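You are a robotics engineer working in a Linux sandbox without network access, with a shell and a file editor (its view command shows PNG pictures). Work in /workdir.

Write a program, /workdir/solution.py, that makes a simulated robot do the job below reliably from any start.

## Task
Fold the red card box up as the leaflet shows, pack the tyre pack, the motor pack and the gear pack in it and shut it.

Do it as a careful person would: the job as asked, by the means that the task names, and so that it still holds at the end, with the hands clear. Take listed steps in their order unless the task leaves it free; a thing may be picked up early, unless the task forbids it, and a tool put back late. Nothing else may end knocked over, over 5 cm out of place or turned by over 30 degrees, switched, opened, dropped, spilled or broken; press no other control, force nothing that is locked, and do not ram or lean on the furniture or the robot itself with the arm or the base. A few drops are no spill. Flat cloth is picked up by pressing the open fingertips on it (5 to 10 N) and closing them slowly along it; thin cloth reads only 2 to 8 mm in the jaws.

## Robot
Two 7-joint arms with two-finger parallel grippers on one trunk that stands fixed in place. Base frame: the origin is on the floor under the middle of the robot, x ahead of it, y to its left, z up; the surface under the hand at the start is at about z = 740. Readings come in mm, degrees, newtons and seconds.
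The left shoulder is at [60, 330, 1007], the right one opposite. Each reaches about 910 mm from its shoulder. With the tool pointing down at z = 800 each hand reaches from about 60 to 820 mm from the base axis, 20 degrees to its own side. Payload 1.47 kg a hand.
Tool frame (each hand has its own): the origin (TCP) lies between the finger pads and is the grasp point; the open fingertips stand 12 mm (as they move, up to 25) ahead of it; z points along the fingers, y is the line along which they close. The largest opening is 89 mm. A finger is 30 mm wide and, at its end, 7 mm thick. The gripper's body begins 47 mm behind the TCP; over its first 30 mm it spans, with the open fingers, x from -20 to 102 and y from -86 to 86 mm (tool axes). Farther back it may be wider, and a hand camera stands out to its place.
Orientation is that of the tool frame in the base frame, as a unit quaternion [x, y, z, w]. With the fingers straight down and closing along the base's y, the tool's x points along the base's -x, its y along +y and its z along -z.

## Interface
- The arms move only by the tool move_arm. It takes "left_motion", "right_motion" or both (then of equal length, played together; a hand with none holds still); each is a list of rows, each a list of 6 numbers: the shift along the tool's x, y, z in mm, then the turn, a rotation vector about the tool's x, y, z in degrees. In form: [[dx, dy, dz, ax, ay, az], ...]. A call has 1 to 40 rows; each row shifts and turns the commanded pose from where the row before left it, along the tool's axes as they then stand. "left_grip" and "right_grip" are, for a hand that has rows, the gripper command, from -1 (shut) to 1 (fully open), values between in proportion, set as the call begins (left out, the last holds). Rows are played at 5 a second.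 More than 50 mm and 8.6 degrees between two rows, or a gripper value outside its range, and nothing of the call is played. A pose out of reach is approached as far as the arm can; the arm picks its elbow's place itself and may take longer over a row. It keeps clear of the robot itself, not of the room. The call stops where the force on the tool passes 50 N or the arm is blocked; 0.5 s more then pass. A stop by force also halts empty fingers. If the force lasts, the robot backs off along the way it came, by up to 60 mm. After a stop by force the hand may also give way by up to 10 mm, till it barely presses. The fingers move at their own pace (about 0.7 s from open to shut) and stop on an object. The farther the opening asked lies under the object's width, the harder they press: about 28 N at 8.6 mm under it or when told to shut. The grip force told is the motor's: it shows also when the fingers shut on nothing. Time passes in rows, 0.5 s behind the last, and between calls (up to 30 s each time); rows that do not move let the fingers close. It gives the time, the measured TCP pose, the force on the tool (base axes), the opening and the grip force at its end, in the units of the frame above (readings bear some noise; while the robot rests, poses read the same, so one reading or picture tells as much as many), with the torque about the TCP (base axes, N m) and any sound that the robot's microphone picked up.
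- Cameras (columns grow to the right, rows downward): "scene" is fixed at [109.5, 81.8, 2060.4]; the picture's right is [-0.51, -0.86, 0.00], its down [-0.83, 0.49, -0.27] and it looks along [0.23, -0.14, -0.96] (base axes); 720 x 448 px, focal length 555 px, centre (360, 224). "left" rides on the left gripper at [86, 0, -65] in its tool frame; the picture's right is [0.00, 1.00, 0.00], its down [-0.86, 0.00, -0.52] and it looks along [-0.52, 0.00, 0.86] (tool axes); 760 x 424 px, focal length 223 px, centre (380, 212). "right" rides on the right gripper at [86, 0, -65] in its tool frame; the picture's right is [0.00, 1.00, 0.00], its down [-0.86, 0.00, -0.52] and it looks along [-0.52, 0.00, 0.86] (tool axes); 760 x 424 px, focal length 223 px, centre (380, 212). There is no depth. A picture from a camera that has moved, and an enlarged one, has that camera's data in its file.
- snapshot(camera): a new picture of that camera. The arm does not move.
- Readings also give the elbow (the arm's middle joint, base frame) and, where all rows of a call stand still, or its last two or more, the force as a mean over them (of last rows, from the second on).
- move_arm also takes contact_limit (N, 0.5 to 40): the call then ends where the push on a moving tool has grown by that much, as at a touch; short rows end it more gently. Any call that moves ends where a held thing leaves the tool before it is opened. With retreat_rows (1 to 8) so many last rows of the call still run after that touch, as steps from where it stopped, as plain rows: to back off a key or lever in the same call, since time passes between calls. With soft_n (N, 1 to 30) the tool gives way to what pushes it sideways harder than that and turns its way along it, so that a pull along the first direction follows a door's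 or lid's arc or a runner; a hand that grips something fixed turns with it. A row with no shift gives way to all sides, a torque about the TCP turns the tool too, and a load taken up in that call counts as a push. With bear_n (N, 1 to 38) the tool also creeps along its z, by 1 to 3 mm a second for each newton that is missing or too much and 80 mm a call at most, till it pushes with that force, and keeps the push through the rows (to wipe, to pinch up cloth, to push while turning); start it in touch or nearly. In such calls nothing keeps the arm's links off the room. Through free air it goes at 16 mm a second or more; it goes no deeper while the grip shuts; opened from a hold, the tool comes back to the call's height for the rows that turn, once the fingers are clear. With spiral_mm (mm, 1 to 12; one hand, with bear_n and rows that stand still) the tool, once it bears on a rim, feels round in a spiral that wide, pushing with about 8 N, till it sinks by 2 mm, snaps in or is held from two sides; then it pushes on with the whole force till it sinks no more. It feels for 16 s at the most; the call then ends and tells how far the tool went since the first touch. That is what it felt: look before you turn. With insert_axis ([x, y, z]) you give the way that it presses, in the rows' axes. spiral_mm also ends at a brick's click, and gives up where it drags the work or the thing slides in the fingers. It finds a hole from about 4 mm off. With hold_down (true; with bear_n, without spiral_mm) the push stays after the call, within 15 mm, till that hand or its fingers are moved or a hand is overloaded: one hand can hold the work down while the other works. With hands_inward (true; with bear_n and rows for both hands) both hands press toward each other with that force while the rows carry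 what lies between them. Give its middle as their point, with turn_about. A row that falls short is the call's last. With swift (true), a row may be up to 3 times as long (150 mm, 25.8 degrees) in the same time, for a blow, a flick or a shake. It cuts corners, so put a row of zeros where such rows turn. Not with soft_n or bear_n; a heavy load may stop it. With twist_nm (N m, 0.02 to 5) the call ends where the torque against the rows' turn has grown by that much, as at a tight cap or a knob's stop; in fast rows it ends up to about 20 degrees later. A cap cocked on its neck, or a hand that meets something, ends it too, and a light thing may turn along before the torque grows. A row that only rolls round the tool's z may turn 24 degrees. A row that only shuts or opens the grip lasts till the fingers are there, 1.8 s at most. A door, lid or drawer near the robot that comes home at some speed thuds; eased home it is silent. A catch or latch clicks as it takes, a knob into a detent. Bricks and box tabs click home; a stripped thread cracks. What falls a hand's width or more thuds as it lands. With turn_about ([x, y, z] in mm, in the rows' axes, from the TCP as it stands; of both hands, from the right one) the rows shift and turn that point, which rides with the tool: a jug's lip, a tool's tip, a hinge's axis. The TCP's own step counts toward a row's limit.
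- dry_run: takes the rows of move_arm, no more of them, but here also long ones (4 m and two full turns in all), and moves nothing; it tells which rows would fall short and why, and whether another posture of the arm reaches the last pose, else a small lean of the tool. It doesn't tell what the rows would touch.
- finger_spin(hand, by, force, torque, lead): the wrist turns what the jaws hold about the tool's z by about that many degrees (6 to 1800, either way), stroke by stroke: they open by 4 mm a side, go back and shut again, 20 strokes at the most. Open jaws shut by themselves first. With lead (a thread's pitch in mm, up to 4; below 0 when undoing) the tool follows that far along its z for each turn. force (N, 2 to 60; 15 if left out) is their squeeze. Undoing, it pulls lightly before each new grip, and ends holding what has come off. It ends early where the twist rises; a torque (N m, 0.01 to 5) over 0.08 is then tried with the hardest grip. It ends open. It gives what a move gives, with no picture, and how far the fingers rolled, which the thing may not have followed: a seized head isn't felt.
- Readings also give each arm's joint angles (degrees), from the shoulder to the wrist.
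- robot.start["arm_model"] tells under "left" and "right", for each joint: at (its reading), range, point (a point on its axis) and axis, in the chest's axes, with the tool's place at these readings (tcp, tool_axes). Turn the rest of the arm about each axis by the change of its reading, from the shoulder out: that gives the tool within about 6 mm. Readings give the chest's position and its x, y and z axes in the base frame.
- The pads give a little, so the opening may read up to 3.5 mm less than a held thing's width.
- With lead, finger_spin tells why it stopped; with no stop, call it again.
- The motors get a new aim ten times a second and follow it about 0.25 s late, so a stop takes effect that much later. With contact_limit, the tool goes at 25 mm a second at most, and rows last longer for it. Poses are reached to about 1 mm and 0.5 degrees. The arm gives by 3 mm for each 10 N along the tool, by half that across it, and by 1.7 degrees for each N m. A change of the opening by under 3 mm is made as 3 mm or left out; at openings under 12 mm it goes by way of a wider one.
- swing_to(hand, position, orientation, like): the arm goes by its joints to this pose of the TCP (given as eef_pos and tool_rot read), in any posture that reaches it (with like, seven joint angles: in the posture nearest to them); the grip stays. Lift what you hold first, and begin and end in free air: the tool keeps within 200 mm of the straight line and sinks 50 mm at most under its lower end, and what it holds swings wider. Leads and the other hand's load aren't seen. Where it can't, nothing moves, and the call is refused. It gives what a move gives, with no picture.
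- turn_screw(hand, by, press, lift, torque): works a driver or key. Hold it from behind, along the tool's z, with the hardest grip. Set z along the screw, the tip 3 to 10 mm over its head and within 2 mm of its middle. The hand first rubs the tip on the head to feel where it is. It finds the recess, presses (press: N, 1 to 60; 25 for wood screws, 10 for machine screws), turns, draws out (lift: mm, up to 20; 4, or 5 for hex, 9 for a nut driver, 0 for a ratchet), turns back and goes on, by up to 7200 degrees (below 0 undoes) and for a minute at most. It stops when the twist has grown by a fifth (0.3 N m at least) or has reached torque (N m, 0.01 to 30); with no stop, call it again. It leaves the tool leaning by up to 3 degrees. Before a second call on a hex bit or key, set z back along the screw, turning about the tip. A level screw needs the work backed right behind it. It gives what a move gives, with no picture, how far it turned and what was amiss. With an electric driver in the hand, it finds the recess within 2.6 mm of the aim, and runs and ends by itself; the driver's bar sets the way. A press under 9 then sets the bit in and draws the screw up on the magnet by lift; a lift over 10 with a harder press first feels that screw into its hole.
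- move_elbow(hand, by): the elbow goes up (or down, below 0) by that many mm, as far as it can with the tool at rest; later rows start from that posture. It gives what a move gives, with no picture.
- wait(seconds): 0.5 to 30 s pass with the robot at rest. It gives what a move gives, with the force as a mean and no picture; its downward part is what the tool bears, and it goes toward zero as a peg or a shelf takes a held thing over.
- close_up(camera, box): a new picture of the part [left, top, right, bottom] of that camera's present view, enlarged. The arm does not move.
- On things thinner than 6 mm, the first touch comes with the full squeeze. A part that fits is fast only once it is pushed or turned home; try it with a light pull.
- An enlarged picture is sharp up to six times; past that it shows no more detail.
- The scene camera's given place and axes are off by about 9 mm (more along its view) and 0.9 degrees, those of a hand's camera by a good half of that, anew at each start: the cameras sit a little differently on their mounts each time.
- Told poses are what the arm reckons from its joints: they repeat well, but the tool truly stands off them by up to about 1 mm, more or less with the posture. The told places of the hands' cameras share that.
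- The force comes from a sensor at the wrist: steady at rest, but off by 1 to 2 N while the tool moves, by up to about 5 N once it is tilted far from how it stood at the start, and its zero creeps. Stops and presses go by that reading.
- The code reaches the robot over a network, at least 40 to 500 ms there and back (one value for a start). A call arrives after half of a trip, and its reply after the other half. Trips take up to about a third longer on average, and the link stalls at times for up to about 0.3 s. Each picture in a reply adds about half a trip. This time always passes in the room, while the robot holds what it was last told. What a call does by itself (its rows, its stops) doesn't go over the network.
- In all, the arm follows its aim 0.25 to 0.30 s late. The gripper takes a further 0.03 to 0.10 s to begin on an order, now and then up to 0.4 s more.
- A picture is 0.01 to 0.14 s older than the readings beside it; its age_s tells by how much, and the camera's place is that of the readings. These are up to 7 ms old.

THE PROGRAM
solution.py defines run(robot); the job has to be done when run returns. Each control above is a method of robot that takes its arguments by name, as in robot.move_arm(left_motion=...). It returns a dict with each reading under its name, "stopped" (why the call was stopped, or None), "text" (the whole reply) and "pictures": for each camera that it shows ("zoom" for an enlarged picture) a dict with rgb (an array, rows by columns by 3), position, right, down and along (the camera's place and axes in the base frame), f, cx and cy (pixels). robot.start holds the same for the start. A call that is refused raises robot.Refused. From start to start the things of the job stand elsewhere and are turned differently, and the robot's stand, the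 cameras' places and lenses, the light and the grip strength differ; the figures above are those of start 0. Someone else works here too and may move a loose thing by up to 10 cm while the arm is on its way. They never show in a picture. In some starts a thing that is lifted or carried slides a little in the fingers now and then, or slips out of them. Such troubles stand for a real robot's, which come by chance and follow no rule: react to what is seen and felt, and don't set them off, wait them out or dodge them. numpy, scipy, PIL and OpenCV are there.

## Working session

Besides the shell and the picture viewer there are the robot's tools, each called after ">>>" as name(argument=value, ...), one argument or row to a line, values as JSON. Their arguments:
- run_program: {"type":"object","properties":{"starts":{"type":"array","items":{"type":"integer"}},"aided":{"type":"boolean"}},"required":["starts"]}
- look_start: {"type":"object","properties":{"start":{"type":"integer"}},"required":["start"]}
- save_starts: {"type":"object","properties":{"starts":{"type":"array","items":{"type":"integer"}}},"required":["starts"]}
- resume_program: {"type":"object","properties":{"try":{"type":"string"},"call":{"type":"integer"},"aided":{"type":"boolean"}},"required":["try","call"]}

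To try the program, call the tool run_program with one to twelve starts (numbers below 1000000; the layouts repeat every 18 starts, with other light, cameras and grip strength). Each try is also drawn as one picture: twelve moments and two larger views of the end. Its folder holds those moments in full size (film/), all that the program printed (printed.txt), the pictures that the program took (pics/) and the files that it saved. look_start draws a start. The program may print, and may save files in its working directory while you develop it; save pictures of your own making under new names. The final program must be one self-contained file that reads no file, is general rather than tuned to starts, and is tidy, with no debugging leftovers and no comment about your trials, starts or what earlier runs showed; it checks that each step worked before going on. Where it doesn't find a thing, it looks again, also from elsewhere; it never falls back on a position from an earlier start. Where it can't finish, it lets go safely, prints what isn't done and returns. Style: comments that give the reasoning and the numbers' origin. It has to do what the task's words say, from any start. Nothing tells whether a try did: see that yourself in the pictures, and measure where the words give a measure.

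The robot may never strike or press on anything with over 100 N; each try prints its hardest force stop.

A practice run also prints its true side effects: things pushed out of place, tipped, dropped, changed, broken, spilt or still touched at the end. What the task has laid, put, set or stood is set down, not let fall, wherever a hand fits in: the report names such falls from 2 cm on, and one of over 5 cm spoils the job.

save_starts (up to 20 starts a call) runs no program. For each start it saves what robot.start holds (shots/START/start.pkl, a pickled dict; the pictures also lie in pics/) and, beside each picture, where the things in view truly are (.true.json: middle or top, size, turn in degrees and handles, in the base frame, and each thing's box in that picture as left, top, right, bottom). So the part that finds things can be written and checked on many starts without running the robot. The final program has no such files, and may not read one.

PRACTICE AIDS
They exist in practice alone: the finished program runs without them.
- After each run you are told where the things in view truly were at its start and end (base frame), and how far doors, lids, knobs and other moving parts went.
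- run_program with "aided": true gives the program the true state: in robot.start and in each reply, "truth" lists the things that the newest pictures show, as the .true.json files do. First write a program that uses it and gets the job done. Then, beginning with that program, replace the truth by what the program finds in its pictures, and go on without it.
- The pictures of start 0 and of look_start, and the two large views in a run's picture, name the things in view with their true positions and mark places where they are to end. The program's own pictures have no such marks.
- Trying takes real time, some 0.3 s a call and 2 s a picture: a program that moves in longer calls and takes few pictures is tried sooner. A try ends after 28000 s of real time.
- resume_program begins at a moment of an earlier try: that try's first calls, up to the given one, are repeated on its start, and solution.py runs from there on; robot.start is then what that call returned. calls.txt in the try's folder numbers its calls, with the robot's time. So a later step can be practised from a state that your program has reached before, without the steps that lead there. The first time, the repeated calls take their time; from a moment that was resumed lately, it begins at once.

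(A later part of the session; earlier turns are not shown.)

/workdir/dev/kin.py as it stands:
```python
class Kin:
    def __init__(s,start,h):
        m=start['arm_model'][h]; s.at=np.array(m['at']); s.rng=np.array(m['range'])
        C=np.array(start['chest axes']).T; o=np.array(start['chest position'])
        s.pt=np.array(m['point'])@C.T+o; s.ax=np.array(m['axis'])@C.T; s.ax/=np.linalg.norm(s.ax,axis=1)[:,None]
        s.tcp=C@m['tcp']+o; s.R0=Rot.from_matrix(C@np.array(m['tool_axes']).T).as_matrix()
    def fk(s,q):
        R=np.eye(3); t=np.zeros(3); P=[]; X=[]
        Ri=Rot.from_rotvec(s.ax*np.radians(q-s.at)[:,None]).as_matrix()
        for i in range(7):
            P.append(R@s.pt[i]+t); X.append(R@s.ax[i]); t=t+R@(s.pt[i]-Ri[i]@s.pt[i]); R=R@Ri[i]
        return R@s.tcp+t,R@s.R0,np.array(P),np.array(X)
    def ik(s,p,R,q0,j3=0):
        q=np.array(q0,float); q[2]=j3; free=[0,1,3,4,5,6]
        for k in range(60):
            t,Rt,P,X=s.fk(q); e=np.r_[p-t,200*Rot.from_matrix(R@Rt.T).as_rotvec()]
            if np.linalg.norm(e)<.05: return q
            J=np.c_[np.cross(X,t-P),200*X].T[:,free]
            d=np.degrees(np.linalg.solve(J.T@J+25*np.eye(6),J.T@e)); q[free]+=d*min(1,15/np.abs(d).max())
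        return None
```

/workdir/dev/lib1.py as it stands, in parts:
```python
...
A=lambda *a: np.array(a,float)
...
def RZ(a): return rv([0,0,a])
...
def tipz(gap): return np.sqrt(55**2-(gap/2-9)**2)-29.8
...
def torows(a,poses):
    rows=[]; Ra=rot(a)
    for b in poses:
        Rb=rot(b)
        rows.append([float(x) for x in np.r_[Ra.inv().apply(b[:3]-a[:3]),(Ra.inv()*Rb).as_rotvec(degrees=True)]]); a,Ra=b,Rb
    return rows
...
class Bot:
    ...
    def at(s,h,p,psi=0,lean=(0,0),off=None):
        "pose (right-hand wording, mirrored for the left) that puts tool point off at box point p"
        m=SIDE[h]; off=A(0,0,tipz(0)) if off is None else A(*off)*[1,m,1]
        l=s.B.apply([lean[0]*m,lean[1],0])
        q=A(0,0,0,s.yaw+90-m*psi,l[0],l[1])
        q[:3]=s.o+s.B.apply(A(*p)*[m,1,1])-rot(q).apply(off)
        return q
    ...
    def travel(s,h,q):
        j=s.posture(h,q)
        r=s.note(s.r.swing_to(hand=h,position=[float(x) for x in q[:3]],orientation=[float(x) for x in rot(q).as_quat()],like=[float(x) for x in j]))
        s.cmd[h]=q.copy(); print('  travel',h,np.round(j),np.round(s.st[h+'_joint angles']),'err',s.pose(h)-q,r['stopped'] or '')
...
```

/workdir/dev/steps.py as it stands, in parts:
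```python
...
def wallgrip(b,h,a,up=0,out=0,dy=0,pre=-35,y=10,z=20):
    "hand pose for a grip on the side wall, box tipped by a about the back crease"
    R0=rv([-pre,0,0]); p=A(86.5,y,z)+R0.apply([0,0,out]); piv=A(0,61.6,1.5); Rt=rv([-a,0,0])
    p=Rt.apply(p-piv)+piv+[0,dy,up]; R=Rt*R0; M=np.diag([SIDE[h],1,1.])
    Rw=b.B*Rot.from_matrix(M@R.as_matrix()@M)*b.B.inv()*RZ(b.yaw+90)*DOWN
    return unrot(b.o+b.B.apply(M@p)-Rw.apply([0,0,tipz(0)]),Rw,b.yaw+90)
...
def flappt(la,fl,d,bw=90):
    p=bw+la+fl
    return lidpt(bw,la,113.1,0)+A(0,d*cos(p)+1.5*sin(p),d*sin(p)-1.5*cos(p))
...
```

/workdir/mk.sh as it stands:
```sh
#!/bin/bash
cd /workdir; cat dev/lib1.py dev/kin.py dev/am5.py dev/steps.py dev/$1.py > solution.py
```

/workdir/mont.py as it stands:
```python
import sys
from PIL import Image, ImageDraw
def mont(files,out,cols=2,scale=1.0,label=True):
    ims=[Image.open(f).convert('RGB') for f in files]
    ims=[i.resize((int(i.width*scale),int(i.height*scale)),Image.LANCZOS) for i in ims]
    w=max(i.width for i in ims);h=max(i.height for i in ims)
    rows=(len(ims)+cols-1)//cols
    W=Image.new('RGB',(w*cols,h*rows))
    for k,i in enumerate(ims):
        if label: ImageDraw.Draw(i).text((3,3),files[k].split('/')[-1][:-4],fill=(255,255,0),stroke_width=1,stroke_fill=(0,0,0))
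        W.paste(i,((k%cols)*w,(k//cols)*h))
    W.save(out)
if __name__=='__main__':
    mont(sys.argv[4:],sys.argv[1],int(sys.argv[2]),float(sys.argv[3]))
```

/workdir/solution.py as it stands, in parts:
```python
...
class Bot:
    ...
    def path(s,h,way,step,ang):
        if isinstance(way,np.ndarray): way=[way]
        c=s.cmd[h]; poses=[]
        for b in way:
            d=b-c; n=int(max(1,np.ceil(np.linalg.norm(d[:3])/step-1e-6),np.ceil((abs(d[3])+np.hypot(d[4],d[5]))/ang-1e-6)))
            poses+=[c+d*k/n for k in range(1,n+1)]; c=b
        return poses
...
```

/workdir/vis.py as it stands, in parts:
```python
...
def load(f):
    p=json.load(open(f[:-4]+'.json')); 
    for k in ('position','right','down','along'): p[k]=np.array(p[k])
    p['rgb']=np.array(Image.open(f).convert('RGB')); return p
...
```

View /workdir/pics/all.png

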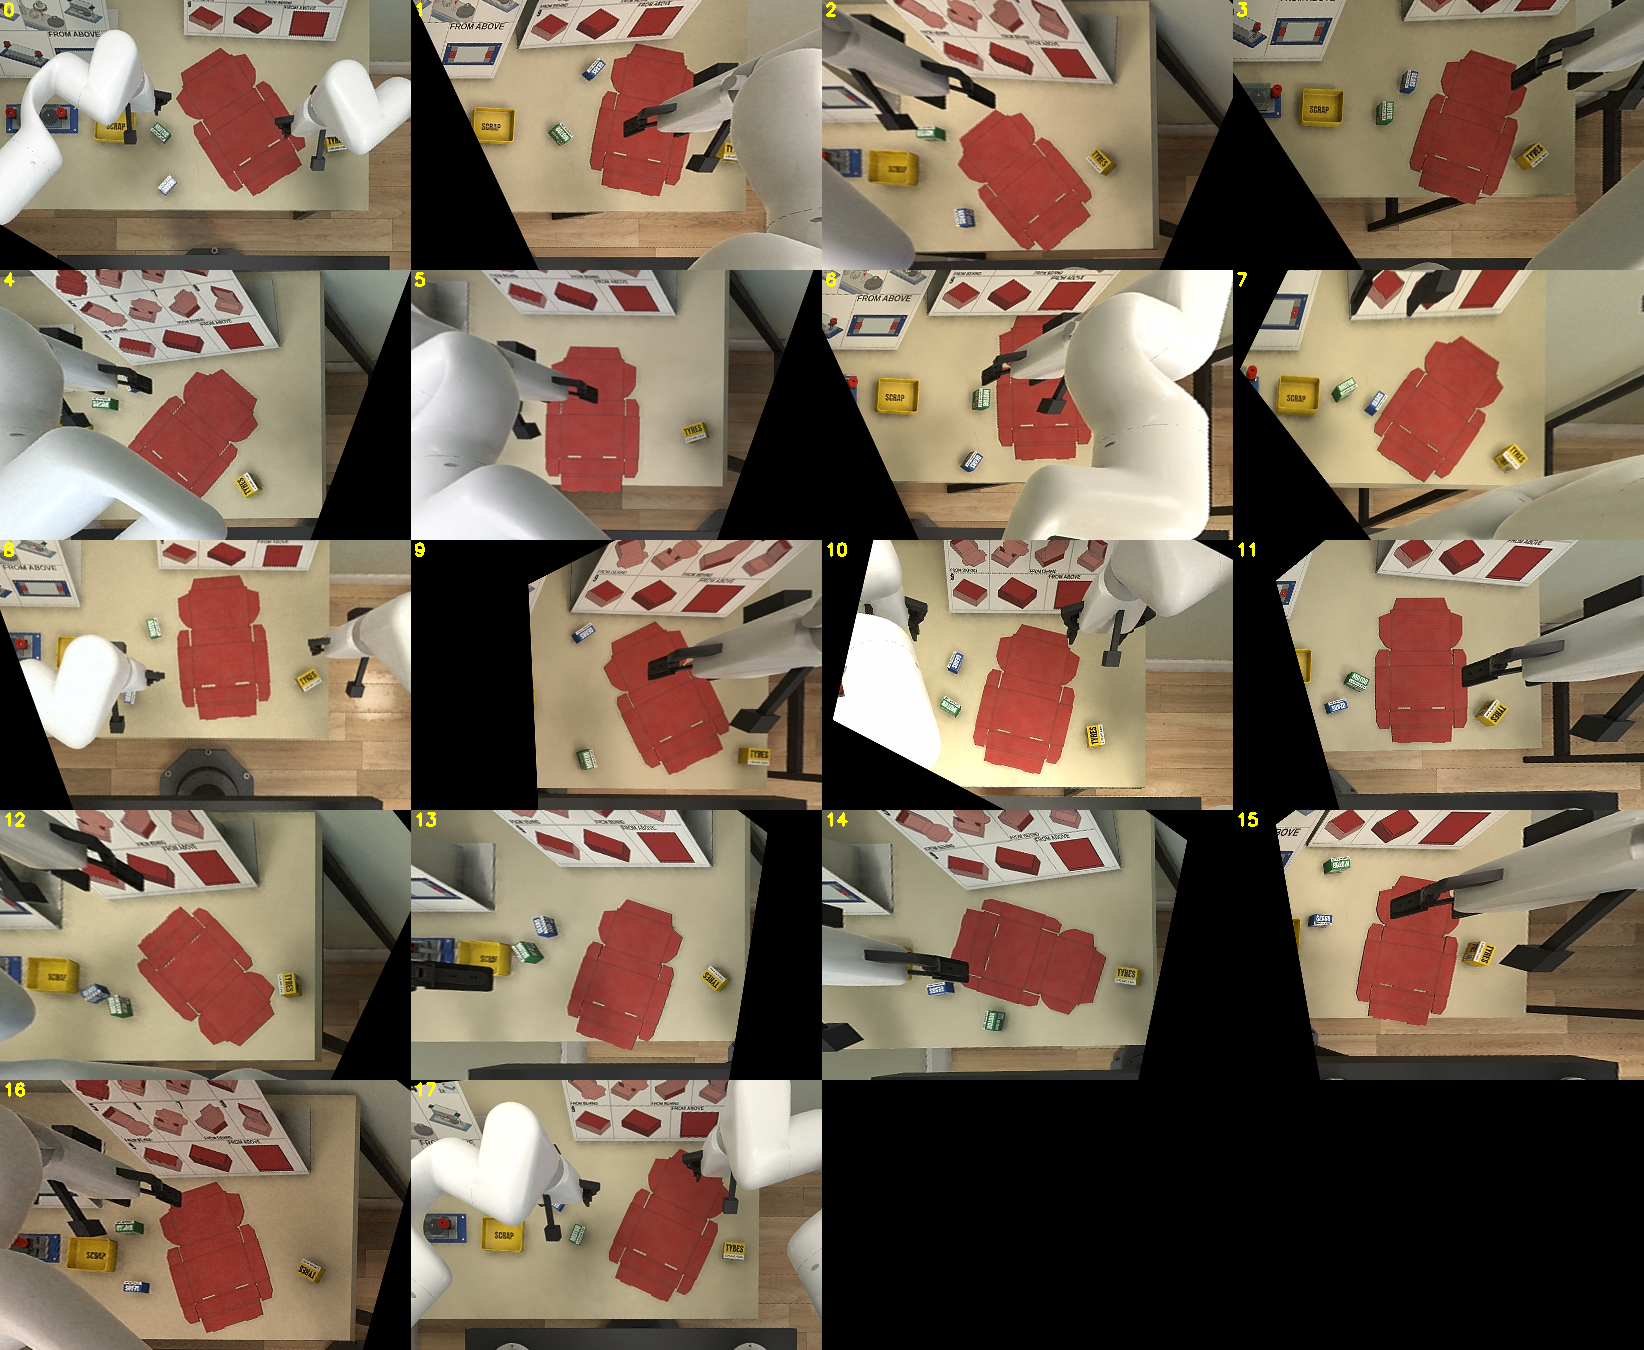

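```bash
cd /workdir; for i in 3 4 5 6 7 8; do echo "--- e$i"; cat dev/e$i.py; done; for r in 012 013 014 015 016 017 018 019 023; do echo "== $r"; ls runs/${r}_start5; grep -m3 -n "hold\|start" runs/${r}_start5/printed.txt | cut -c1-170; done
```

```text
--- e3
def run(robot):
    b=Bot(robot)
    front_up(b,'right')
    roll(b,'right')
    b.snap('right'); b.snap('left')
--- e4
def run(robot):
    b=Bot(robot)
    take_hold(b,'left',(30,0),(25,0)); side(b,'right')
    let_go(b,'left')
    take_hold(b,'right',(30,0),(25,0)); side(b,'left')
    b.sync('right'); b.shift('right',(0,0,110)); b.sync('right')
    take_hold(b,'right',(30,20),(15,25),psi=180)
    ear(b,'left',True); b.go('left',park(b,'left'))
    let_go(b,'right')
    take_hold(b,'left',(30,20),(15,25),psi=180)
    ear(b,'right',True); b.go('right',park(b,'right'))
    b.sync('left'); b.shift('left',(0,0,110)); b.sync('left')
    tip(b,'left',True)
    take_hold(b,'left',(30,20),(15,25),psi=180)
    raise_front(b,'right')
    roll(b,'right')
    b.snap('right'); b.snap('left')
--- e5
def run(robot):
    b=Bot(robot); h='right'
    G=70; E=(0,-G/2,tipz(G))
    at=lambda x,z,l: b.at(h,(x,0,z),0,(l,0),E)
    P=lambda a,r=29: at(86.5+r*cos(a)+2*sin(a),1.5+r*sin(a)-2*cos(a),35)
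    b.go(h,[P(a,31) for a in range(20,111,10)]+[P(80),at(135,45,25)],step=12); b.show(h,'up',E)
    C=(0,5,tipz(0))
    S=lambda a,r=34: b.at(h,(86.5+r*cos(a)+1.5*sin(a),0,1.5+r*sin(a)-1.5*cos(a)),0,(15,0),C)
    b.go(h,[at(165,55,20)]); b.go(h,at(165,55,20),grip=0,still=2)
    b.go(h,[S(40,48),S(50,40)]+[S(a) for a in range(60,131,10)],step=10,still=1); b.show(h,'130',C)
    for a in (140,145,150,153,156,159,162):
        b.go(h,S(a),still=2); b.show(h,'a%d'%a,C)
        if np.linalg.norm(b.F(h))>35 or b.truth['right side']['now']>150: break
    b.snap('left')
    b.wait(10); b.show(h,'w',C); b.go(h,[S(a,36) for a in range(130,69,-20)]); b.show(h,'free',C)
--- e6
def away(b,h): b.travel(h,b.at(h,(280,90,200),180))
def run(robot):
    b=Bot(robot); lidtruth(b); print(list(robot.start))
    away(b,'left')
    lift_off(b,'right'); lid_hold(b,'right',(30,165),(25,0),psi=180); fold(b,'left',(82.3,171),(1,0),33,165,180,-1)
    away(b,'left'); lift_off(b,'right'); away(b,'right'); lidtruth(b)
    lid_hold(b,'left',(30,165),(25,0),psi=180); fold(b,'right',(82.3,171),(1,0),33,165,180,-1)
    lift_off(b,'left'); away(b,'left'); lidtruth(b); b.snap('left')
    if b.truth['red card box']['tilt']>5: onto_floor(b,'right',b.truth['red card box']['tilt'],30)
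    b.go('right',b.at('right',(60,100,200))); b.snap('right'); b.boxtruth()
--- e7
def away(b,h): b.travel(h,b.at(h,(280,90,200),180))
def run(robot):
    b=Bot(robot); lidtruth(b)
    b.shift('left',(0,0,100)); away(b,'left')
    lift_off(b,'right'); lid_hold(b,'right',(30,165),(25,0),psi=180); fold(b,'left',(82.3,171),(1,0),33,165,180,-1)
    away(b,'left'); lift_off(b,'right'); away(b,'right'); lidtruth(b)
    lid_hold(b,'left',(30,165),(25,0),psi=180); fold(b,'right',(82.3,171),(1,0),33,165,180,-1)
    lift_off(b,'left'); away(b,'left'); lidtruth(b); 
    if b.truth['red card box']['tilt']>5: onto_floor(b,'right',b.truth['red card box']['tilt'],30)
    b.go('right',b.at('right',(60,100,200))); b.snap('right'); b.boxtruth()
    print('-----')
    close(b,'left',b.truth['back wall']['now']); tuck(b,'left')
--- e8
def run(robot):
    b=Bot(robot); b.boxtruth(); print('-----')
    tuck(b,'left')
== 012
calls.txt
film
film.png
pics
printed.txt
solution.py
15:start r t265 [   0.7 -135.5   54.7] F [0.3 0.4 1.2] g 46.0  LfE=83 LS=80 RfE=82 RS=80 box 461 65 -85  [ 68  13   6 141 -86  44  53]
== 013
calls.txt
film
film.png
pics
printed.txt
solution.py
12:hold l t243 [30.1 20.8  8.6] F [ 7.4 -7.3 25.6] g 0.0  fW=19 LfE=82 LS=80 RfE=82 RS=80 box 459 66 -85  [-15  38  37 109   2  56  23]
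18:start r t271 [  -0.  -134.4   54.3] F [0.1 0.3 1.1] g 46.0  fW=50 LfE=83 LS=78 RfE=82 RS=78 box 463 65 -85  [-30 -49 108 148 -12   6   6]
== 014
calls.txt
film
film.png
pics
printed.txt
solution.py
== 015
calls.txt
film
film.png
pics
printed.txt
solution.py
== 016
calls.txt
film
film.png
pics
printed.txt
solution.py
== 017
calls.txt
film
film.png
pics
printed.txt
solution.py
1:hold l t15 [29.8 -0.6  3.1] F [ 5.3 -6.8 24.3] g 0.0   box 422 102 -90  [ 130  -28 -115  149   -1   14 -169]
9:hold r t61 [25.5  0.8  4.5] F [-1.6 -5.7 24.3] g 0.0  RbE=-15 RfE=-15 RS=95 box 423 103 -90  [   1   34   41  128  -12   10 -135]
18:hold r t112 [27.6 21.   8.6] F [ 7.  -6.4 25.6] g 0.0  LbE=-23 LfE=-23 LS=90 RbE=-15 RfE=-15 RS=88 box 426 99 -90  [19 42 20 95 16 57 25]
== 018
calls.txt
film
film.png
pics
printed.txt
solution.py
== 019
calls.txt
film
film.png
pics
printed.txt
solution.py
1:hold l t315 [ 29.7 -14.5   8.7] F [ 5.6 -3.3 22.4] g 0.0  fW=89 inW=99 LbE=-23 LfE=90 LS=90 RbE=-15 RfE=90 RS=90 Wtop=80 box 435 99 -89  [ -58   36   73  150 -119   24 
5:hold r t361 [ 29.2 -14.6   8.9] F [ 8.9 -3.1 25.4] g 0.0   box 436 98 -89  [ -15   47   64  129 -104   40  -58]
== 023
calls.txt
film
film.png
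pics
printed.txt
solution.py
2:hold r t438 [ -1.6 134.    6.4] F [-0.8  1.2 34.7] g 0.0  bW=30 fW=89 inW=98 LbE=86 LfE=90 LS=90 RbE=86 RS=89 Wtop=80 box 381 99 -89 30 [-22  68  55 112 -88   6 -93]
```

```bash
cd /workdir; cat > dev/e10.py <<'E'
def run(robot):
    b=Bot(robot)
    b.yaw=-90; b.B=RZ(-90); b.o=A(400,0,740)
    b.travel('left',b.at('left',(300,0,280),90)); 
    def test(name,h,f,home):
        b.yaw=-90; b.B=RZ(-90); b.o=A(400,0,740); b.travel(h,home())
        for yaw in (-90,-70):
          for x0 in (310,340,370,400,430,470):
            b.o=A(x0,0,740); b.yaw=yaw; b.B=RZ(yaw)
            try:
                r=robot.dry_run(**{h+'_motion':torows(b.cmd[h],f())}); t=r['text']
            except robot.Refused as e: t='REF '+str(e)
            print(name,yaw,x0,t[:230].replace('\n',' | '))
    h='right'
    def K(y,z,g,l): return b.at(h,(0,y,z),90,(0,-l),(0,g/2,tipz(g)))
    test('roll',h,lambda:[K(-160,70,46,47),K(-135,55,46,47),K(-32,49,46,47)],lambda:b.at(h,(60,-60,250),90,(0,-20)))
    test('raise',h,lambda:[b.at(h,(0,-160,6),90,(0,-35),(0,-35,tipz(70)))],lambda:b.at(h,(60,-60,250),90,(0,-20)))
    test('wall',h,lambda:[wallgrip(b,h,0,out=90),wallgrip(b,h,0)],lambda:b.at(h,(90,-60,250),0,(0,-20)))
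    test('hold',h,lambda:[b.at(h,(30,-64,44),180,(0,-24))],lambda:b.at(h,(90,-60,250),180,(0,-20)))
    test('tuck',h,lambda:[b.at(h,flappt(58,51,18)+[25,0,50],90,(0,-43),(0,-12,tipz(24))),b.at(h,flappt(75,102,18)+[25,0,0],90,(0,-43),(0,-12,tipz(24)))],lambda:b.at(h,(60,-60,250),90,(0,-20)))
E
./mk.sh e10
```

```text
(no output)
```

>>> run_program(
  starts=[2],
  aided=true,
)

```text
start 2: the program ran to its end; ended at 19 s after 66 calls; force stops 0; side effects: none; picture: runs/035_start2/film.png
truly, at the start (base frame, mm): red card box middle [350.0, 23.0, 741.0], turned -51.0 degrees; tyre pack middle [430.0, -174.0, 751.0], turned -137.0 degrees; red card box inside top [351.0, 24.0, 743.0], turned -51.0 degrees; motor pack middle [514.0, 294.0, 752.0], turned 91.0 degrees; gear pack middle [280.0, 208.0, 750.0], turned -172.0 degrees; red card box right side middle [416.0, -60.0, 741.0], turned to 0.0 degrees (shut 90.0, open 0.0); red card box right front ear middle [351.0, -113.0, 741.0], turned to -0.0 degrees (shut 90.0, open 0.0); red card box right back ear middle [480.0, -9.0, 741.0], turned to 0.0 degrees (shut 90.0, open 0.0); scrap tray middle [420.0, 400.0, 751.0], turned -93.0 degrees; red card box left lid wing middle [416.0, 200.0, 741.0], turned to 0.0 degrees (shut 90.0, open 0.0); red card box front wall middle [285.0, -28.0, 741.0], turned to -0.0 degrees (shut 90.0, open 0.0); red card box right lid wing middle [537.0, 48.0, 741.0], turned to 0.0 degrees (shut 90.0, open 0.0); red card box wall top middle [267.0, -43.0, 741.0], turned to -0.0 degrees (shut 90.0, open 0.0); red card box back wall middle [414.0, 75.0, 741.0], turned to -0.0 degrees (shut 90.0, open 0.0); red card box inner wall middle [248.0, -58.0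, 741.0], turned to 0.0 degrees (shut 90.0, open 0.0); red thumb nut middle [440.0, 537.0, 791.0], turned -90.0 degrees
truly, at the end (base frame, mm): red card box middle [350.0, 23.0, 741.0], turned -51.0 degrees; tyre pack middle [430.0, -174.0, 751.0], turned -137.0 degrees; red card box inside top [351.0, 24.0, 743.0], turned -51.0 degrees; motor pack middle [514.0, 294.0, 752.0], turned 91.0 degrees; gear pack middle [280.0, 208.0, 750.0], turned -172.0 degrees; red card box right front ear middle [351.0, -113.0, 741.0], turned to -0.0 degrees (shut 90.0, open 0.0); red card box front wall middle [285.0, -28.0, 741.0], turned to -0.0 degrees (shut 90.0, open 0.0); red card box wall top middle [267.0, -43.0, 741.0], turned to -0.0 degrees (shut 90.0, open 0.0); red card box inner wall middle [248.0, -58.0, 741.0], turned to 0.0 degrees (shut 90.0, open 0.0); red card box right side middle [416.0, -60.0, 741.0], turned to 0.0 degrees (shut 90.0, open 0.0); red card box right back ear middle [480.0, -9.0, 741.0], turned to 0.0 degrees (shut 90.0, open 0.0); red card box back wall middle [414.0, 75.0, 741.0], turned to -0.0 degrees (shut 90.0, open 0.0); scrap tray middle [420.0, 400.0, 751.0], turned -93.0 degrees; red card box left front ear middle [217.0, 55.0, 741.0], turned to -0.0 degrees (shut 90.0, open 0.0); red card box left lid wing middle [416.0, 200.0, 741.0], turned to 0.0 degrees (shut 90.0, open 0.0); red card box left side middle [283.0, 107.0, 741.0], turned to 0.0 degrees (shut 90.0, open 0.0)
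truly, parts that move: red card box right side turns from 90 (shut) to 0 (open) degrees: 0 at the start, 0 to 0 on the way, 0 at the end; red card box right front ear turns from 90 (shut) to 0 (open) degrees: -0 at the start, -0 to -0 on the way, -0 at the end; red card box right back ear turns from 90 (shut) to 0 (open) degrees: 0 at the start, 0 to 0 on the way, 0 at the end; red card box left lid wing turns from 90 (shut) to 0 (open) degrees: 0 at the start, 0 to 0 on the way, 0 at the end; red card box front wall turns from 90 (shut) to 0 (open) degrees: -0 at the start, -0 to -0 on the way, -0 at the end; red card box right lid wing turns from 90 (shut) to 0 (open) degrees: 0 at the start, 0 to 0 on the way, 0 at the end; red card box wall top turns from 90 (shut) to 0 (open) degrees: -0 at the start, -0 to -0 on the way, -0 at the end; red card box back wall turns from 90 (shut) to 0 (open) degrees: -0 at the start, -0 to -0 on the way, -0 at the end
 in reach
roll -90 430 every row is in reach
roll -90 470 every row is in reach
roll -70 310 every row is in reach
roll -70 340 every row is in reach
roll -70 370 every row is in reach
roll -70 400 every row is in reach
roll -70 430 every row is in reach
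roll -70 470 every row is in reach
  travel right [ 53. -28.   0. 140. -19.  57. -28.] [ 52. -28.   1. 140. -18.  57. -29.] err [-0.3  0.1  0.   0.2  0.1 -0.2] 
raise -90 310 every row is in reach
raise -90 340 every row is in reach
raise -90 370 every row is in reach
raise -90 400 every row is in reach
raise -90 430 every row is in reach
raise -90 470 every row is in reach
raise -70 310 every row is in reach
raise -70 340 every row is in reach
raise -70 370 every row is in reach
raise -70 400 every row is in reach
raise -70 430 every row is in reach
raise -70 470 every row is in reach
  travel right [  50.  -33.    0.  144.  -18.   57. -122.] [  50.  -33.    0.  144.  -18.   57. -122.] err [-0.   0.6 -0.4 -0.1 -0.  -0.1] 
wall -90 310 every row is in reach
wall -90 340 every row is in reach
wall -90 370 every row is in reach
wall -90 400 every row is in reach
wall -90 430 every row is in reach
wall -90 470 every row is in reach
wall -70 310 every row is in reach
wall -70 340 every row is in reach
wall -70 370 every row is in reach
wall -70 400 every row is in reach
wall -70 430 every row is in reach
wall -70 470 every row is in reach
  travel right [ 50. -33.   0. 144. -18.  57.  58.] [ 47. -33.   2. 144. -16.  57.  57.] err [ 0.1  0.   0.1 -0.1  0.2  0.3] 
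hold -90 310 every row is in reach
hold -90 340 every row is in reach
hold -90 370 every row is in reach
hold -90 400 every row is in reach
hold -90 430 every row is in reach
hold -90 470 every row is in reach
hold -70 310 every row is in reach
hold -70 340 every row is in reach
hold -70 370 every row is in reach
hold -70 400 every row is in reach
hold -70 430 every row is in reach
hold -70 470 every row is in reach
  travel right [ 53. -28.   0. 140. -19.  57. -28.] [ 52. -28.   1. 140. -19.  57. -28.] err [-0.  -0.2  0.   0.1 -0.1  0.1] 
tuck -90 310 every row is in reach
tuck -90 340 every row is in reach
tuck -90 370 every row is in reach
tuck -90 400 every row is in reach
tuck -90 430 every row is in reach
tuck -90 470 every row is in reach
tuck -70 310 every row is in reach
tuck -70 340 every row is in reach
tuck -70 370 every row is in reach
tuck -70 400 every row is in reach
tuck -70 430 every row is in reach
tuck -70 470 every row is in reach
```

```bash
cd /workdir; grep -v "every row is in reach" runs/035_start2/printed.txt | cut -c1-300; python3 -c "
import pickle,numpy as np
s=pickle.load(open('shots/2/start.pkl','rb')); print(s.keys()); print(s['arm_model']['right']['range']); print({k:(v if k!='rgb' else v.shape) for k,v in s['pictures']['right'].items()})"; ls runs/003_start0/pics runs/0{17,18,19,20,21,22,23,24,30,34}*/pics | grep -v json | tr '\n' ' '
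```

```text
  travel left [  5. -27.   0. 130.  -0.  77. -85.] [  5. -27.   0. 130.   0.  77. -85.] err [ 0.1  0.  -0.2  0.2  0.2  0. ] 
  travel right [ 53. -28.   0. 140. -19.  57. -28.] [ 52. -28.   1. 140. -18.  57. -29.] err [-0.5  0.3  0.1  0.2 -0.  -0.2] 
roll -90 310 right hand would fall short: row 1, 2 (row 1: the arm would meet the robot's body; short by 35.0 mm and 3.0 degrees; another posture of the arm reaches the last pose)
roll -90 340 right hand would fall short: row 1 (row 1: the arm would meet the robot's body; short by 6.0 mm and 1.0 degrees; another posture of the arm reaches the last pose)
  travel right [ 53. -28.   0. 140. -19.  57. -28.] [ 52. -28.   1. 140. -18.  57. -29.] err [-0.3  0.1  0.   0.2  0.1 -0.2] 
  travel right [  50.  -33.    0.  144.  -18.   57. -122.] [  50.  -33.    0.  144.  -18.   57. -122.] err [-0.   0.6 -0.4 -0.1 -0.  -0.1] 
  travel right [ 50. -33.   0. 144. -18.  57.  58.] [ 47. -33.   2. 144. -16.  57.  57.] err [ 0.1  0.   0.1 -0.1  0.2  0.3] 
  travel right [ 53. -28.   0. 140. -19.  57. -28.] [ 52. -28.   1. 140. -19.  57. -28.] err [-0.  -0.2  0.   0.1 -0.1  0.1] 
dict_keys(['stopped', 'text', 'time', 'left_eef_pos', 'left_tool_rot', 'left_ft_force', 'left_wrist_torque', 'left_finger_gap', 'left_gripper_force', 'left_joint angles', 'left_elbow', 'right_eef_pos', 'right_tool_rot', 'right_ft_force', 'right_wrist_torque', 'right_finger_gap', 'right_gripper_force', 'right_joint angles', 'right_elbow', 'chest position', 'chest axes', 'pictures', 'arm_model'])
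[[-175.0, 175.0], [-116.0, 118.0], [-175.0, 175.0], [-3.0, 181.0], [-175.0, 175.0], [-95.0, 178.0], [-175.0, 175.0]]
{'position': array([ 360.9, -120.1, 1065.4]), 'right': array([ 1.1e-03,  1.0e+00, -9.0e-04]), 'down': array([ 8.555e-01, -5.000e-04,  5.178e-01]), 'along': array([ 0.5178, -0.0013, -0.8555]), 'f': 223.4, 'cx': 380.0, 'cy': 212.0, 'age_s': 0.035, 'rgb': (424, 760, 3)}
runs/003_start0/pics: 000_left.png 000_right.png 000_scene.png 003_right.png 006_right.png 007_zoom.png 008_zoom.png 009_zoom.png 011_right.png 012_zoom.png 013_zoom.png 014_zoom.png 017_right.png 018_zoom.png 019_zoom.png 020_zoom.png 022_zoom.png 023_zoom.png 024_zoom.png 026_zoom.png  runs/017_start5/pics: 000_left.png 000_right.png 000_scene.png 110_right.png 122_right.png 123_left.png  runs/018_start5/pics: 128_right.png 131_right.png  runs/019_start5/pics: 132_right.png 177_left.png 183_right.png 184_left.png  runs/020_start5/pics: 185_left.png 186_right.png  runs/021_start5/pics: 186_left.png 187_right.png 238_left.png 245_right.png 246_left.png  runs/022_start5/pics: 222_right.png 257_left.png 264_right.png 282_left.png 287_right.png 288_left.png  runs/023_start5/pics: 186_left.png 187_right.png 216_left.png  runs/024_start5/pics: 217_left.png 316_left.png 318_right.png 336_left.png 340_right.png 341_left.png  runs/030_start5/pics: 269_right.png 302_left.png 314_right.png  runs/034_start5/pics: 000_left.png 000_right.png 000_scene.png 
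```

```bash
cd /workdir; python3 mont.py pics/a.png 2 1.0 runs/003_start0/pics/{006_right,007_zoom,011_right,013_zoom}.png runs/024_start5/pics/{336_left,340_right}.png; cat runs/003_start0/pics/007_zoom.json; cat runs/003_start0/solution.py | tail -30
```

```text
{"position": [518.5, -55.4, 999.2], "right": [-0.0024, 1.0, -0.0], "down": [1.0, 0.0024, 0.0083], "along": [0.0083, 0.0001, -1.0], "f": 446.8, "cx": 380.0, "cy": 424.0, "age_s": 0.035}def rows_to(p0,R0,p1,R1,step=40,ang=7):
    rv=(R0.inv()*R1).as_rotvec(degrees=True)
    n=int(max(1,np.ceil(np.linalg.norm(p1-p0)/step),np.ceil(np.linalg.norm(rv)/ang)))
    rows=[];R=R0
    for i in range(n):
        rows.append(list(R.inv().apply((p1-p0)/n))+list(rv/n))
        R=R*Rot.from_rotvec(rv/n,degrees=True)
    return [[float(x) for x in r] for r in rows]
def run(robot):
    st=robot.start
    def go(h,p,R):
        nonlocal st
        st=robot.move_arm(**{h+'_motion':rows_to(np.array(st[h+'_eef_pos']),Rot.from_quat(st[h+'_tool_rot']),np.array(p,float),R)})
        print(st[h+'_eef_pos'],st['stopped'])
    D=Rot.from_quat([0,1,0,0])
    go('left',[400,350,1050],D)
    go('right',[600,-80,900],D*Rot.from_rotvec([0,-15,0],degrees=True))
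    r=robot.snapshot(camera='right')
    p=r['pictures']['right']
    print({k:v for k,v in p.items() if k!='rgb'})
    # camera straight down above the blank
    Rd=D*Rot.from_rotvec([0,31.1,0],degrees=True)
    for cam in ([520,-55,1000],[450,-100,920],[590,-10,920]):
        go('right',np.array(cam)-Rd.apply([86,0,-65]),Rd)
        r=robot.snapshot(camera='right')
        for b in ([190,0,570,212],[190,106,570,318],[190,212,570,424]):
            robot.close_up(camera='right',box=b)
    go('right',[400,-300,1050],D)
    for b in ([155,20,275,95],[235,0,355,75],[185,70,305,150],[260,30,380,110]):
        robot.close_up(camera='scene',box=b)
```

View /workdir/pics/a.png

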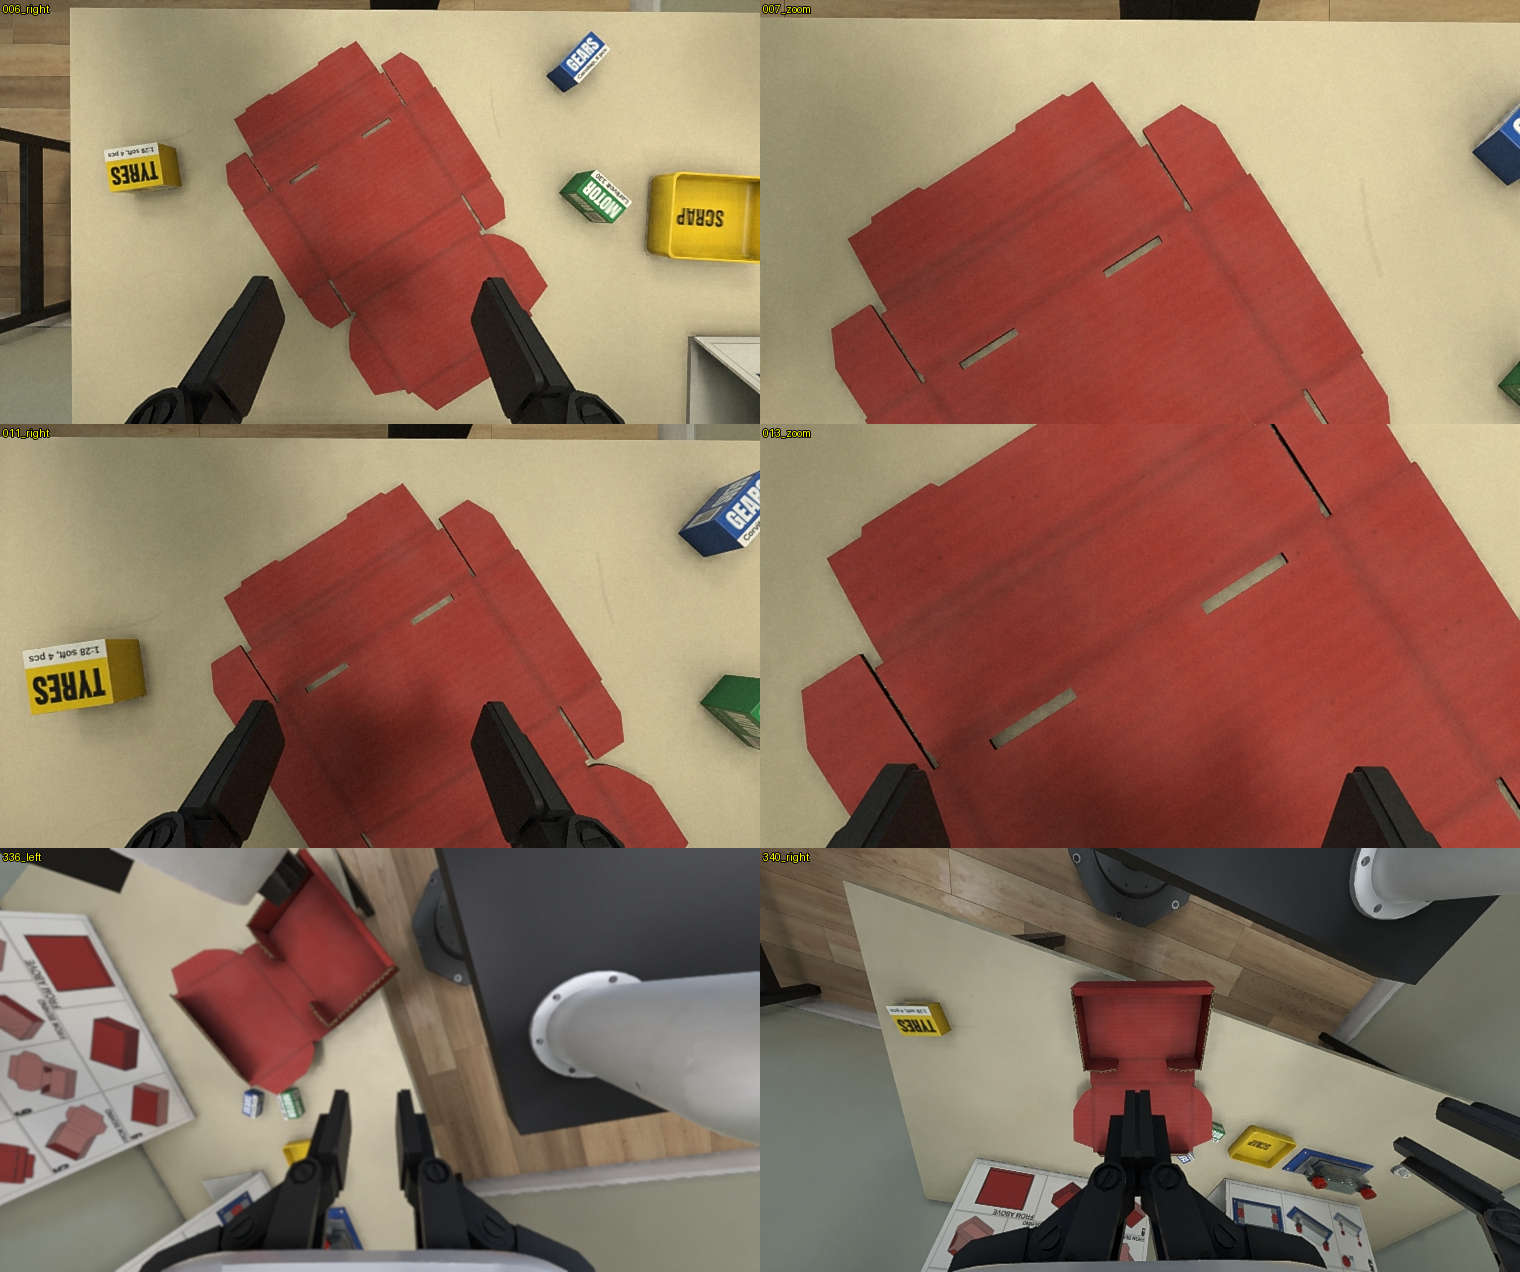

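```bash
mkdir -p /workdir/src; cd /workdir; cat > src/a_base.py <<'E'
"""Fold the red card box as its leaflet shows, pack the three packs and shut it.

Units are mm, degrees and newtons. The box frame has its origin on the table under
the middle of the box's floor, x toward its right side and y toward its lid.

Folded card springs back to about 0.5 of the angle it was bent to, and to 0.6 of it
when it is held there for ten seconds. So each panel is bent well past its place
and held, while the other hand pins the blank to the table. The hand cameras find
the box before every step and check the step afterwards.
"""
from collections import namedtuple
from itertools import product

import cv2
import numpy as np
from numpy.linalg import norm
from scipy.optimize import least_squares
from scipy.spatial.transform import Rotation

TABLE = 740.0    # height of the table top, from the robot's description
OPEN = 88.8      # the jaws' largest opening, as it reads
SET_TIME = 10    # seconds for which a bent crease is held


class GiveUp(Exception):
    """The job cannot go on; the text says why."""


class Failed(Exception):
    """One try at a step went wrong; the step may be tried again."""


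# ------------------------------------------------------------------ geometry

def vec(*values):
    return np.array(values, float)


def sin(angle):
    return np.sin(np.radians(angle))


def cos(angle):
    return np.cos(np.radians(angle))


def wrap(angle, period=360):
    return (angle + period / 2) % period - period / 2


def heading(angle):
    return vec(cos(angle), sin(angle), 0)


def turn(rotation_vector):
    return cv2.Rodrigues(np.radians(np.asarray(rotation_vector, float)))[0]


def rotation_vector(matrix):
    return Rotation.from_matrix(matrix).as_rotvec(degrees=True)


X, Y, UP = np.eye(3)

# Where a hand's camera points, as a heading in the frame of the side worked on.
OUTWARD, BACK, INWARD, FRONT = 0, 90, 180, 270


def fingertip(gap=0.0, finger=0):
    """A pad's end (finger = +-1), or the point between both, in the tool frame.

    The fingers swing on 55 mm links, so their tips stand from 12 mm (open) to
    25 mm (nearly shut) ahead of the TCP.
    """
    return vec(0, finger * gap / 2, np.sqrt(55 ** 2 - (gap / 2 - 9) ** 2) - 29.8)


class Pose(namedtuple("Pose", "position axes")):
    """A tool pose in the base frame."""

    def moved(self, shift):
        return Pose(self.position + shift, self.axes)

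    def drawn_back(self, distance):
        return self.moved(-distance * self.axes[:, 2])


class Frame:
    """Axes on the table. With side = -1 they are mirrored in x, so that one
    description of a move serves the right and the left half of the box."""

    def __init__(self, x, y, yaw, side=1):
        self.origin = vec(x, y, TABLE)
        self.mirror = vec(1, side, 1)
        self.axes = turn(yaw * UP) * vec(side, 1, 1)

    def point(self, local):
        return self.origin + np.asarray(local, float) @ self.axes.T

    def local(self, point):
        return (point - self.origin) @ self.axes

    def pose(self, point, camera, lean=(0, 0), at=fingertip()):
        """The pose that puts the tool's point `at` on `point`, fingers down, with
        the camera toward a heading and the wrist leaning by (x, y) degrees."""
        upright = np.column_stack([heading(camera), heading(camera - 90), -UP])
        axes = self.axes @ turn((-lean[1], lean[0], 0)) @ upright * self.mirror
        return Pose(self.point(point) - axes @ (at * self.mirror), axes)

    def view(self, eye, camera, slant=0):
        """The pose that puts the hand's camera at `eye`. The fingers hide the
        picture's lower part; a lean of 16 degrees centres the rest on the point
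        below the camera, and `slant` turns it from there toward the fingers."""
        lean = (slant - 16) * heading(camera)
        return self.pose(eye, camera, lean, at=vec(86, 0, -65))

    def touched(self, pose, at):
        """Where the tool's point `at` is in this frame."""
        return self.local(pose.position + pose.axes @ (at * self.mirror))


E
cat > src/c_arms.py <<'E'
# ---------------------------------------------------------------------- arms

class Chain:
    """An arm's kinematics, to choose postures well inside the joints' ranges."""

    def __init__(self, start, hand):
        model = start["arm_model"][hand]
        chest, origin = np.array(start["chest axes"]).T, np.array(start["chest position"])
        self.zero, self.limits = np.array(model["at"]), np.array(model["range"])
        self.points = np.array(model["point"]) @ chest.T + origin
        self.axes = np.array(model["axis"]) @ chest.T
        self.axes /= norm(self.axes, axis=1)[:, None]
        self.tool = Pose(chest @ model["tcp"] + origin, chest @ np.array(model["tool_axes"]).T)

    def forward(self, joints):
        """The tool's pose, and each joint's point and axis."""
        rotation, shift, points, axes = np.eye(3), np.zeros(3), [], []
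        for point, axis, angle in zip(self.points, self.axes, joints - self.zero):
            points.append(rotation @ point + shift)
            axes.append(rotation @ axis)
            rotation = rotation @ turn(axis * angle)
            shift = points[-1] - rotation @ point
        tool = Pose(rotation @ self.tool.position + shift, rotation @ self.tool.axes)
        return tool, np.array(points), np.array(axes)

    def solve(self, pose, swivel):
        """Joint angles for a pose with the third joint fixed, or None."""
        joints, free = vec(35, 25, swivel, 110, 0, 50, 0), [0, 1, 3, 4, 5, 6]
        for _ in range(60):
            tool, points, axes = self.forward(joints)
            twist = np.radians(rotation_vector(pose.axes @ tool.axes.T))
            error = np.r_[pose.position - tool.position, 200 * twist]
            if norm(error) < 0.1:
                return wrap(joints)
            jacobian = np.c_[np.cross(axes, tool.position - points), 200 * axes].T[:, free]
            step = np.linalg.solve(jacobian.T @ jacobian + 25 * np.eye(6), jacobian.T @ error)
            step = np.degrees(step)
            joints[free] += step * min(1, 15 / np.abs(step[:5]).max())
        return None

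    def posture(self, pose):
        """(margin, joints): the posture with the most room to any joint's limit.
        Room beyond 25 degrees is not worth turning the elbow out for."""
        best = (-np.inf, None)
        for swivel in (0, 20, -20, 40, -40):
            joints = self.solve(pose, swivel)
            if joints is not None:
                room = np.minimum(joints - self.limits[:, 0], self.limits[:, 1] - joints).min()
                margin = min(room, 25) - 0.05 * abs(swivel)
                if margin > best[0]:
                    best = (margin, joints)
                if room > 23:
                    break
        return best


class Arm:
    """One arm, moved to absolute poses. `aim` follows the pose last commanded,
    from which the tool stands off under load."""

    STIFF_ALONG, STIFF_ACROSS = 6.5, 1.45    # N/mm, measured at the fingertips

    def __init__(self, robot, hand):
        self.robot, self.hand = robot, hand
        self.side = 1 if hand == "right" else -1
        self.chain = Chain(robot.start, hand)
        self.camera_error = np.zeros(6)
        self.read(robot.start)
        self.aim = self.pose
        self.unloaded = None    # the pose of first touch, while the hand presses

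    def read(self, reply):
        self.reply = reply
        axes = Rotation.from_quat(reply[self.hand + "_tool_rot"]).as_matrix()
        self.pose = Pose(vec(*reply[self.hand + "_eef_pos"]), axes)
        self.force = vec(*reply[self.hand + "_ft_force"])
        self.gap = reply[self.hand + "_finger_gap"]
        self.joints = vec(*reply[self.hand + "_joint angles"])

    def margin(self, *poses):
        return min(self.chain.posture(pose)[0] for pose in poses)

    def swing(self, pose):
        """Go through free air by the joints, into a posture with room to work."""
        joints = self.chain.posture(pose)[1]
        if joints is None:
            raise Failed(f"the {self.hand} hand cannot reach its place")
        try:
            self.read(self.robot.swing_to(
                hand=self.hand, position=pose.position.tolist(), like=joints.tolist(),
                orientation=Rotation.from_matrix(pose.axes).as_quat().tolist()))
        except self.robot.Refused as refusal:
            raise Failed(f"the {self.hand} arm cannot swing there: {refusal}")
        self.aim = pose
        if self.reply["stopped"] or norm(self.pose.position - pose.position) > 5:
            self.aim = self.pose
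            raise Failed(f"the {self.hand} arm was stopped on its way")

    def play(self, poses, gap=None, **options):
        """One call of move_arm through the poses; returns why it stopped, if so."""
        rows = []
        for pose in poses:
            shift = (pose.position - self.aim.position) @ self.aim.axes
            rows.append(np.r_[shift, rotation_vector(self.aim.axes.T @ pose.axes)].tolist())
            self.aim = pose
        options[self.hand + "_motion"] = rows
        if gap is not None:
            options[self.hand + "_grip"] = float(np.clip(2 * gap / OPEN - 1, -1, 1))
        self.read(self.robot.move_arm(**options))
        if self.reply["stopped"]:
            self.aim = self.pose
        return self.reply["stopped"]

    def split(self, way, step, angle):
        """Poses along straight lines, at most `step` mm and `angle` degrees apart."""
        poses, last = [], self.aim
        for goal in [way] if isinstance(way, Pose) else way:
            shift, twist = goal.position - last.position, rotation_vector(last.axes.T @ goal.axes)
            count = int(max(norm(shift) / step, norm(twist) / angle) + 0.999) or 1
            poses += [Pose(last.position + shift * part, last.axes @ turn(twist * part))
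                      for part in np.arange(1, count + 1) / count]
            last = goal
        return poses

    def move(self, way, gap=None, step=40, angle=8.3, still=1):
        """Go to a pose or through several; `still` rows at the end let the arm and
        the fingers settle, and make the force reading a mean."""
        poses = self.split(way, step, angle)
        poses += poses[-1:] * still
        while poses:
            batch, poses = poses[:40], poses[40:]
            stopped = self.play(batch, gap)
            if stopped and "left the tool" in stopped:
                # Card that springs out from between the pads ends the call: go on.
                nearest = np.argmin([norm(p.position - self.aim.position) for p in batch])
                poses = self.split(batch[min(nearest + 1, len(batch) - 1):], step, angle) + poses
            elif stopped:
                raise Failed(f"the {self.hand} hand was stopped: {stopped}")
        if norm(self.pose.position - self.aim.position) > 30:    # more than 45 N would bend it
            self.aim = self.pose
            raise Failed(f"the {self.hand} hand fell short of its aim")

    def grip(self, gap):
        self.move(self.aim, gap=gap, still=3)

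    def wait(self, seconds):
        self.read(self.robot.wait(seconds=seconds))

    def touch(self, depth, force=2):
        """Sink by up to `depth` till the tool meets something; tells whether it did."""
        poses = self.split(self.aim.moved(-depth * UP), 2, 8)
        return bool(self.play(poses, contact_limit=force))

    def give(self, force):
        """How far the tool stands off its aim under a force."""
        along = self.aim.axes[:, 2] * (self.aim.axes[:, 2] @ force)
        return along / self.STIFF_ALONG + (force - along) / self.STIFF_ACROSS

    def press(self, force, depth):
        """Touch what lies below and keep pushing straight down on it. The arm gives
        unevenly, so the aim is corrected till no sideways force would drag the box."""
        zero = self.force
        if not self.touch(depth):
            raise Failed(f"the {self.hand} hand found nothing to press on")
        self.unloaded = self.aim
        for _ in range(4):
            missing = force * UP - (self.force - zero)
            if norm(missing) < 2.5:
                break
            self.move(self.aim.moved(-self.give(missing)), step=4, still=2)

    def rise(self, height):
        """Take off any push, then go straight up till the TCP is at this height."""
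        start = self.unloaded or self.aim
        self.unloaded = None
        if start.position[2] < TABLE + height:
            self.move([start, start.moved((TABLE + height - start.position[2]) * UP)])


E
cat > dev/s1.py <<'E'
SURVEY = (((450, -170, 400), FRONT), ((480, -20, 330), INWARD), ((490, -60, 270), BACK))
def run(robot):
    arms=[Arm(robot,h) for h in ('right','left')]
    def rest(a): a.swing(Frame(0,0,-90,a.side).pose((340,330,270),INWARD))
    for a in arms: a.move(a.aim,gap=OPEN)
    rest(arms[1])
    for a in arms:
        F=Frame(0,0,-90,a.side)
        for (x,y,z),c in SURVEY:
            a.swing(F.view((-y,x,z),c)); robot.snapshot(camera=a.hand)
        rest(a)
E
cat src/a_base.py src/c_arms.py dev/s1.py > solution.py; cat > /tmp/t.py <<'E'
import pickle,sys,time; sys.path.insert(0,'/workdir')
from solution import *
np.set_printoptions(precision=1,suppress=True)
class R: start=pickle.load(open('/workdir/shots/2/start.pkl','rb'))
for h in ('right','left'):
    a=Arm(R,h); F=Frame(0,0,-90,a.side); t=time.time()
    for (x,y,z),c in SURVEY: p=F.view((-y,x,z),c); print(p.position,a.chain.posture(p),np.linalg.det(p.axes))
    print(a.chain.posture(F.pose((340,330,270),INWARD)),time.time()-t)
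E
python3 /tmp/t.py
```

```text
[ 514.8 -170.  1053.8] (np.float64(17.48530598510726), array([ -15.5,   17.8,   40. ,   82.9,   -4.8,   98. , -155.5])) 1.0
[480.  -84.8 983.8] (25.0, array([ 24.4,  -2.3,   0. , 119.3,  17.3,  57.5, -74.2])) 1.0
[425.2 -60.  923.8] (25.0, array([ 39.9,  -7.5,   0. , 136.7, -16.1,  39.5,  51.4])) 1.0
(25.0, array([ -2.1, -41.8,   0. , 141.2,   0. ,  80.7, -92.1])) 0.017951488494873047
[ 514.8  170.  1053.8] (np.float64(17.493713209702605), array([ -15.5,   17.8,   40. ,   82.9,   -4.8,   98. , -155.5])) 1.0
[480.   84.8 983.8] (25.0, array([ 24.4,  -2.3,   0. , 119.3,  17.3,  57.5, -74.2])) 1.0
[425.2  60.  923.8] (25.0, array([ 39.9,  -7.5,   0. , 136.7, -16.1,  39.5,  51.4])) 1.0
(25.0, array([ -2.1, -41.8,   0. , 141.2,  -0. ,  80.7, -92.1])) 0.01461648941040039
```

```bash
cd /workdir; sed -i 's/^SURVEY = .*/SURVEY = (((450, -170, 400), 250), ((480, -20, 330), INWARD), ((490, -60, 280), 70))/' dev/s1.py; cat src/a_base.py src/c_arms.py dev/s1.py > solution.py; python3 /tmp/t.py
```

```text
[ 510.8 -192.1 1053.8] (25.0, array([  12.5,   10.1,    0. ,   89. ,    8.5,   94.5, -147.9])) 1.0
[480.  -84.8 983.8] (25.0, array([ 24.4,  -2.3,   0. , 119.3,  17.3,  57.5, -74.2])) 1.0
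[429.2 -37.9 933.8] (25.0, array([ 43.8,  -2.3,   0. , 127.8, -19.2,  48.9,  75.8])) 0.9999999999999998
(25.0, array([ -2.1, -41.8,   0. , 141.2,   0. ,  80.7, -92.1])) 0.00798177719116211
[ 510.8  192.1 1053.8] (25.0, array([  12.5,   10.1,    0. ,   89. ,    8.5,   94.5, -147.9])) 0.9999999999999998
[480.   84.8 983.8] (25.0, array([ 24.4,  -2.3,   0. , 119.3,  17.3,  57.5, -74.2])) 1.0
[429.2  37.9 933.8] (25.0, array([ 43.8,  -2.3,   0. , 127.8, -19.2,  48.9,  75.8])) 0.9999999999999997
(25.0, array([ -2.1, -41.8,   0. , 141.2,  -0. ,  80.7, -92.1])) 0.0065765380859375
```

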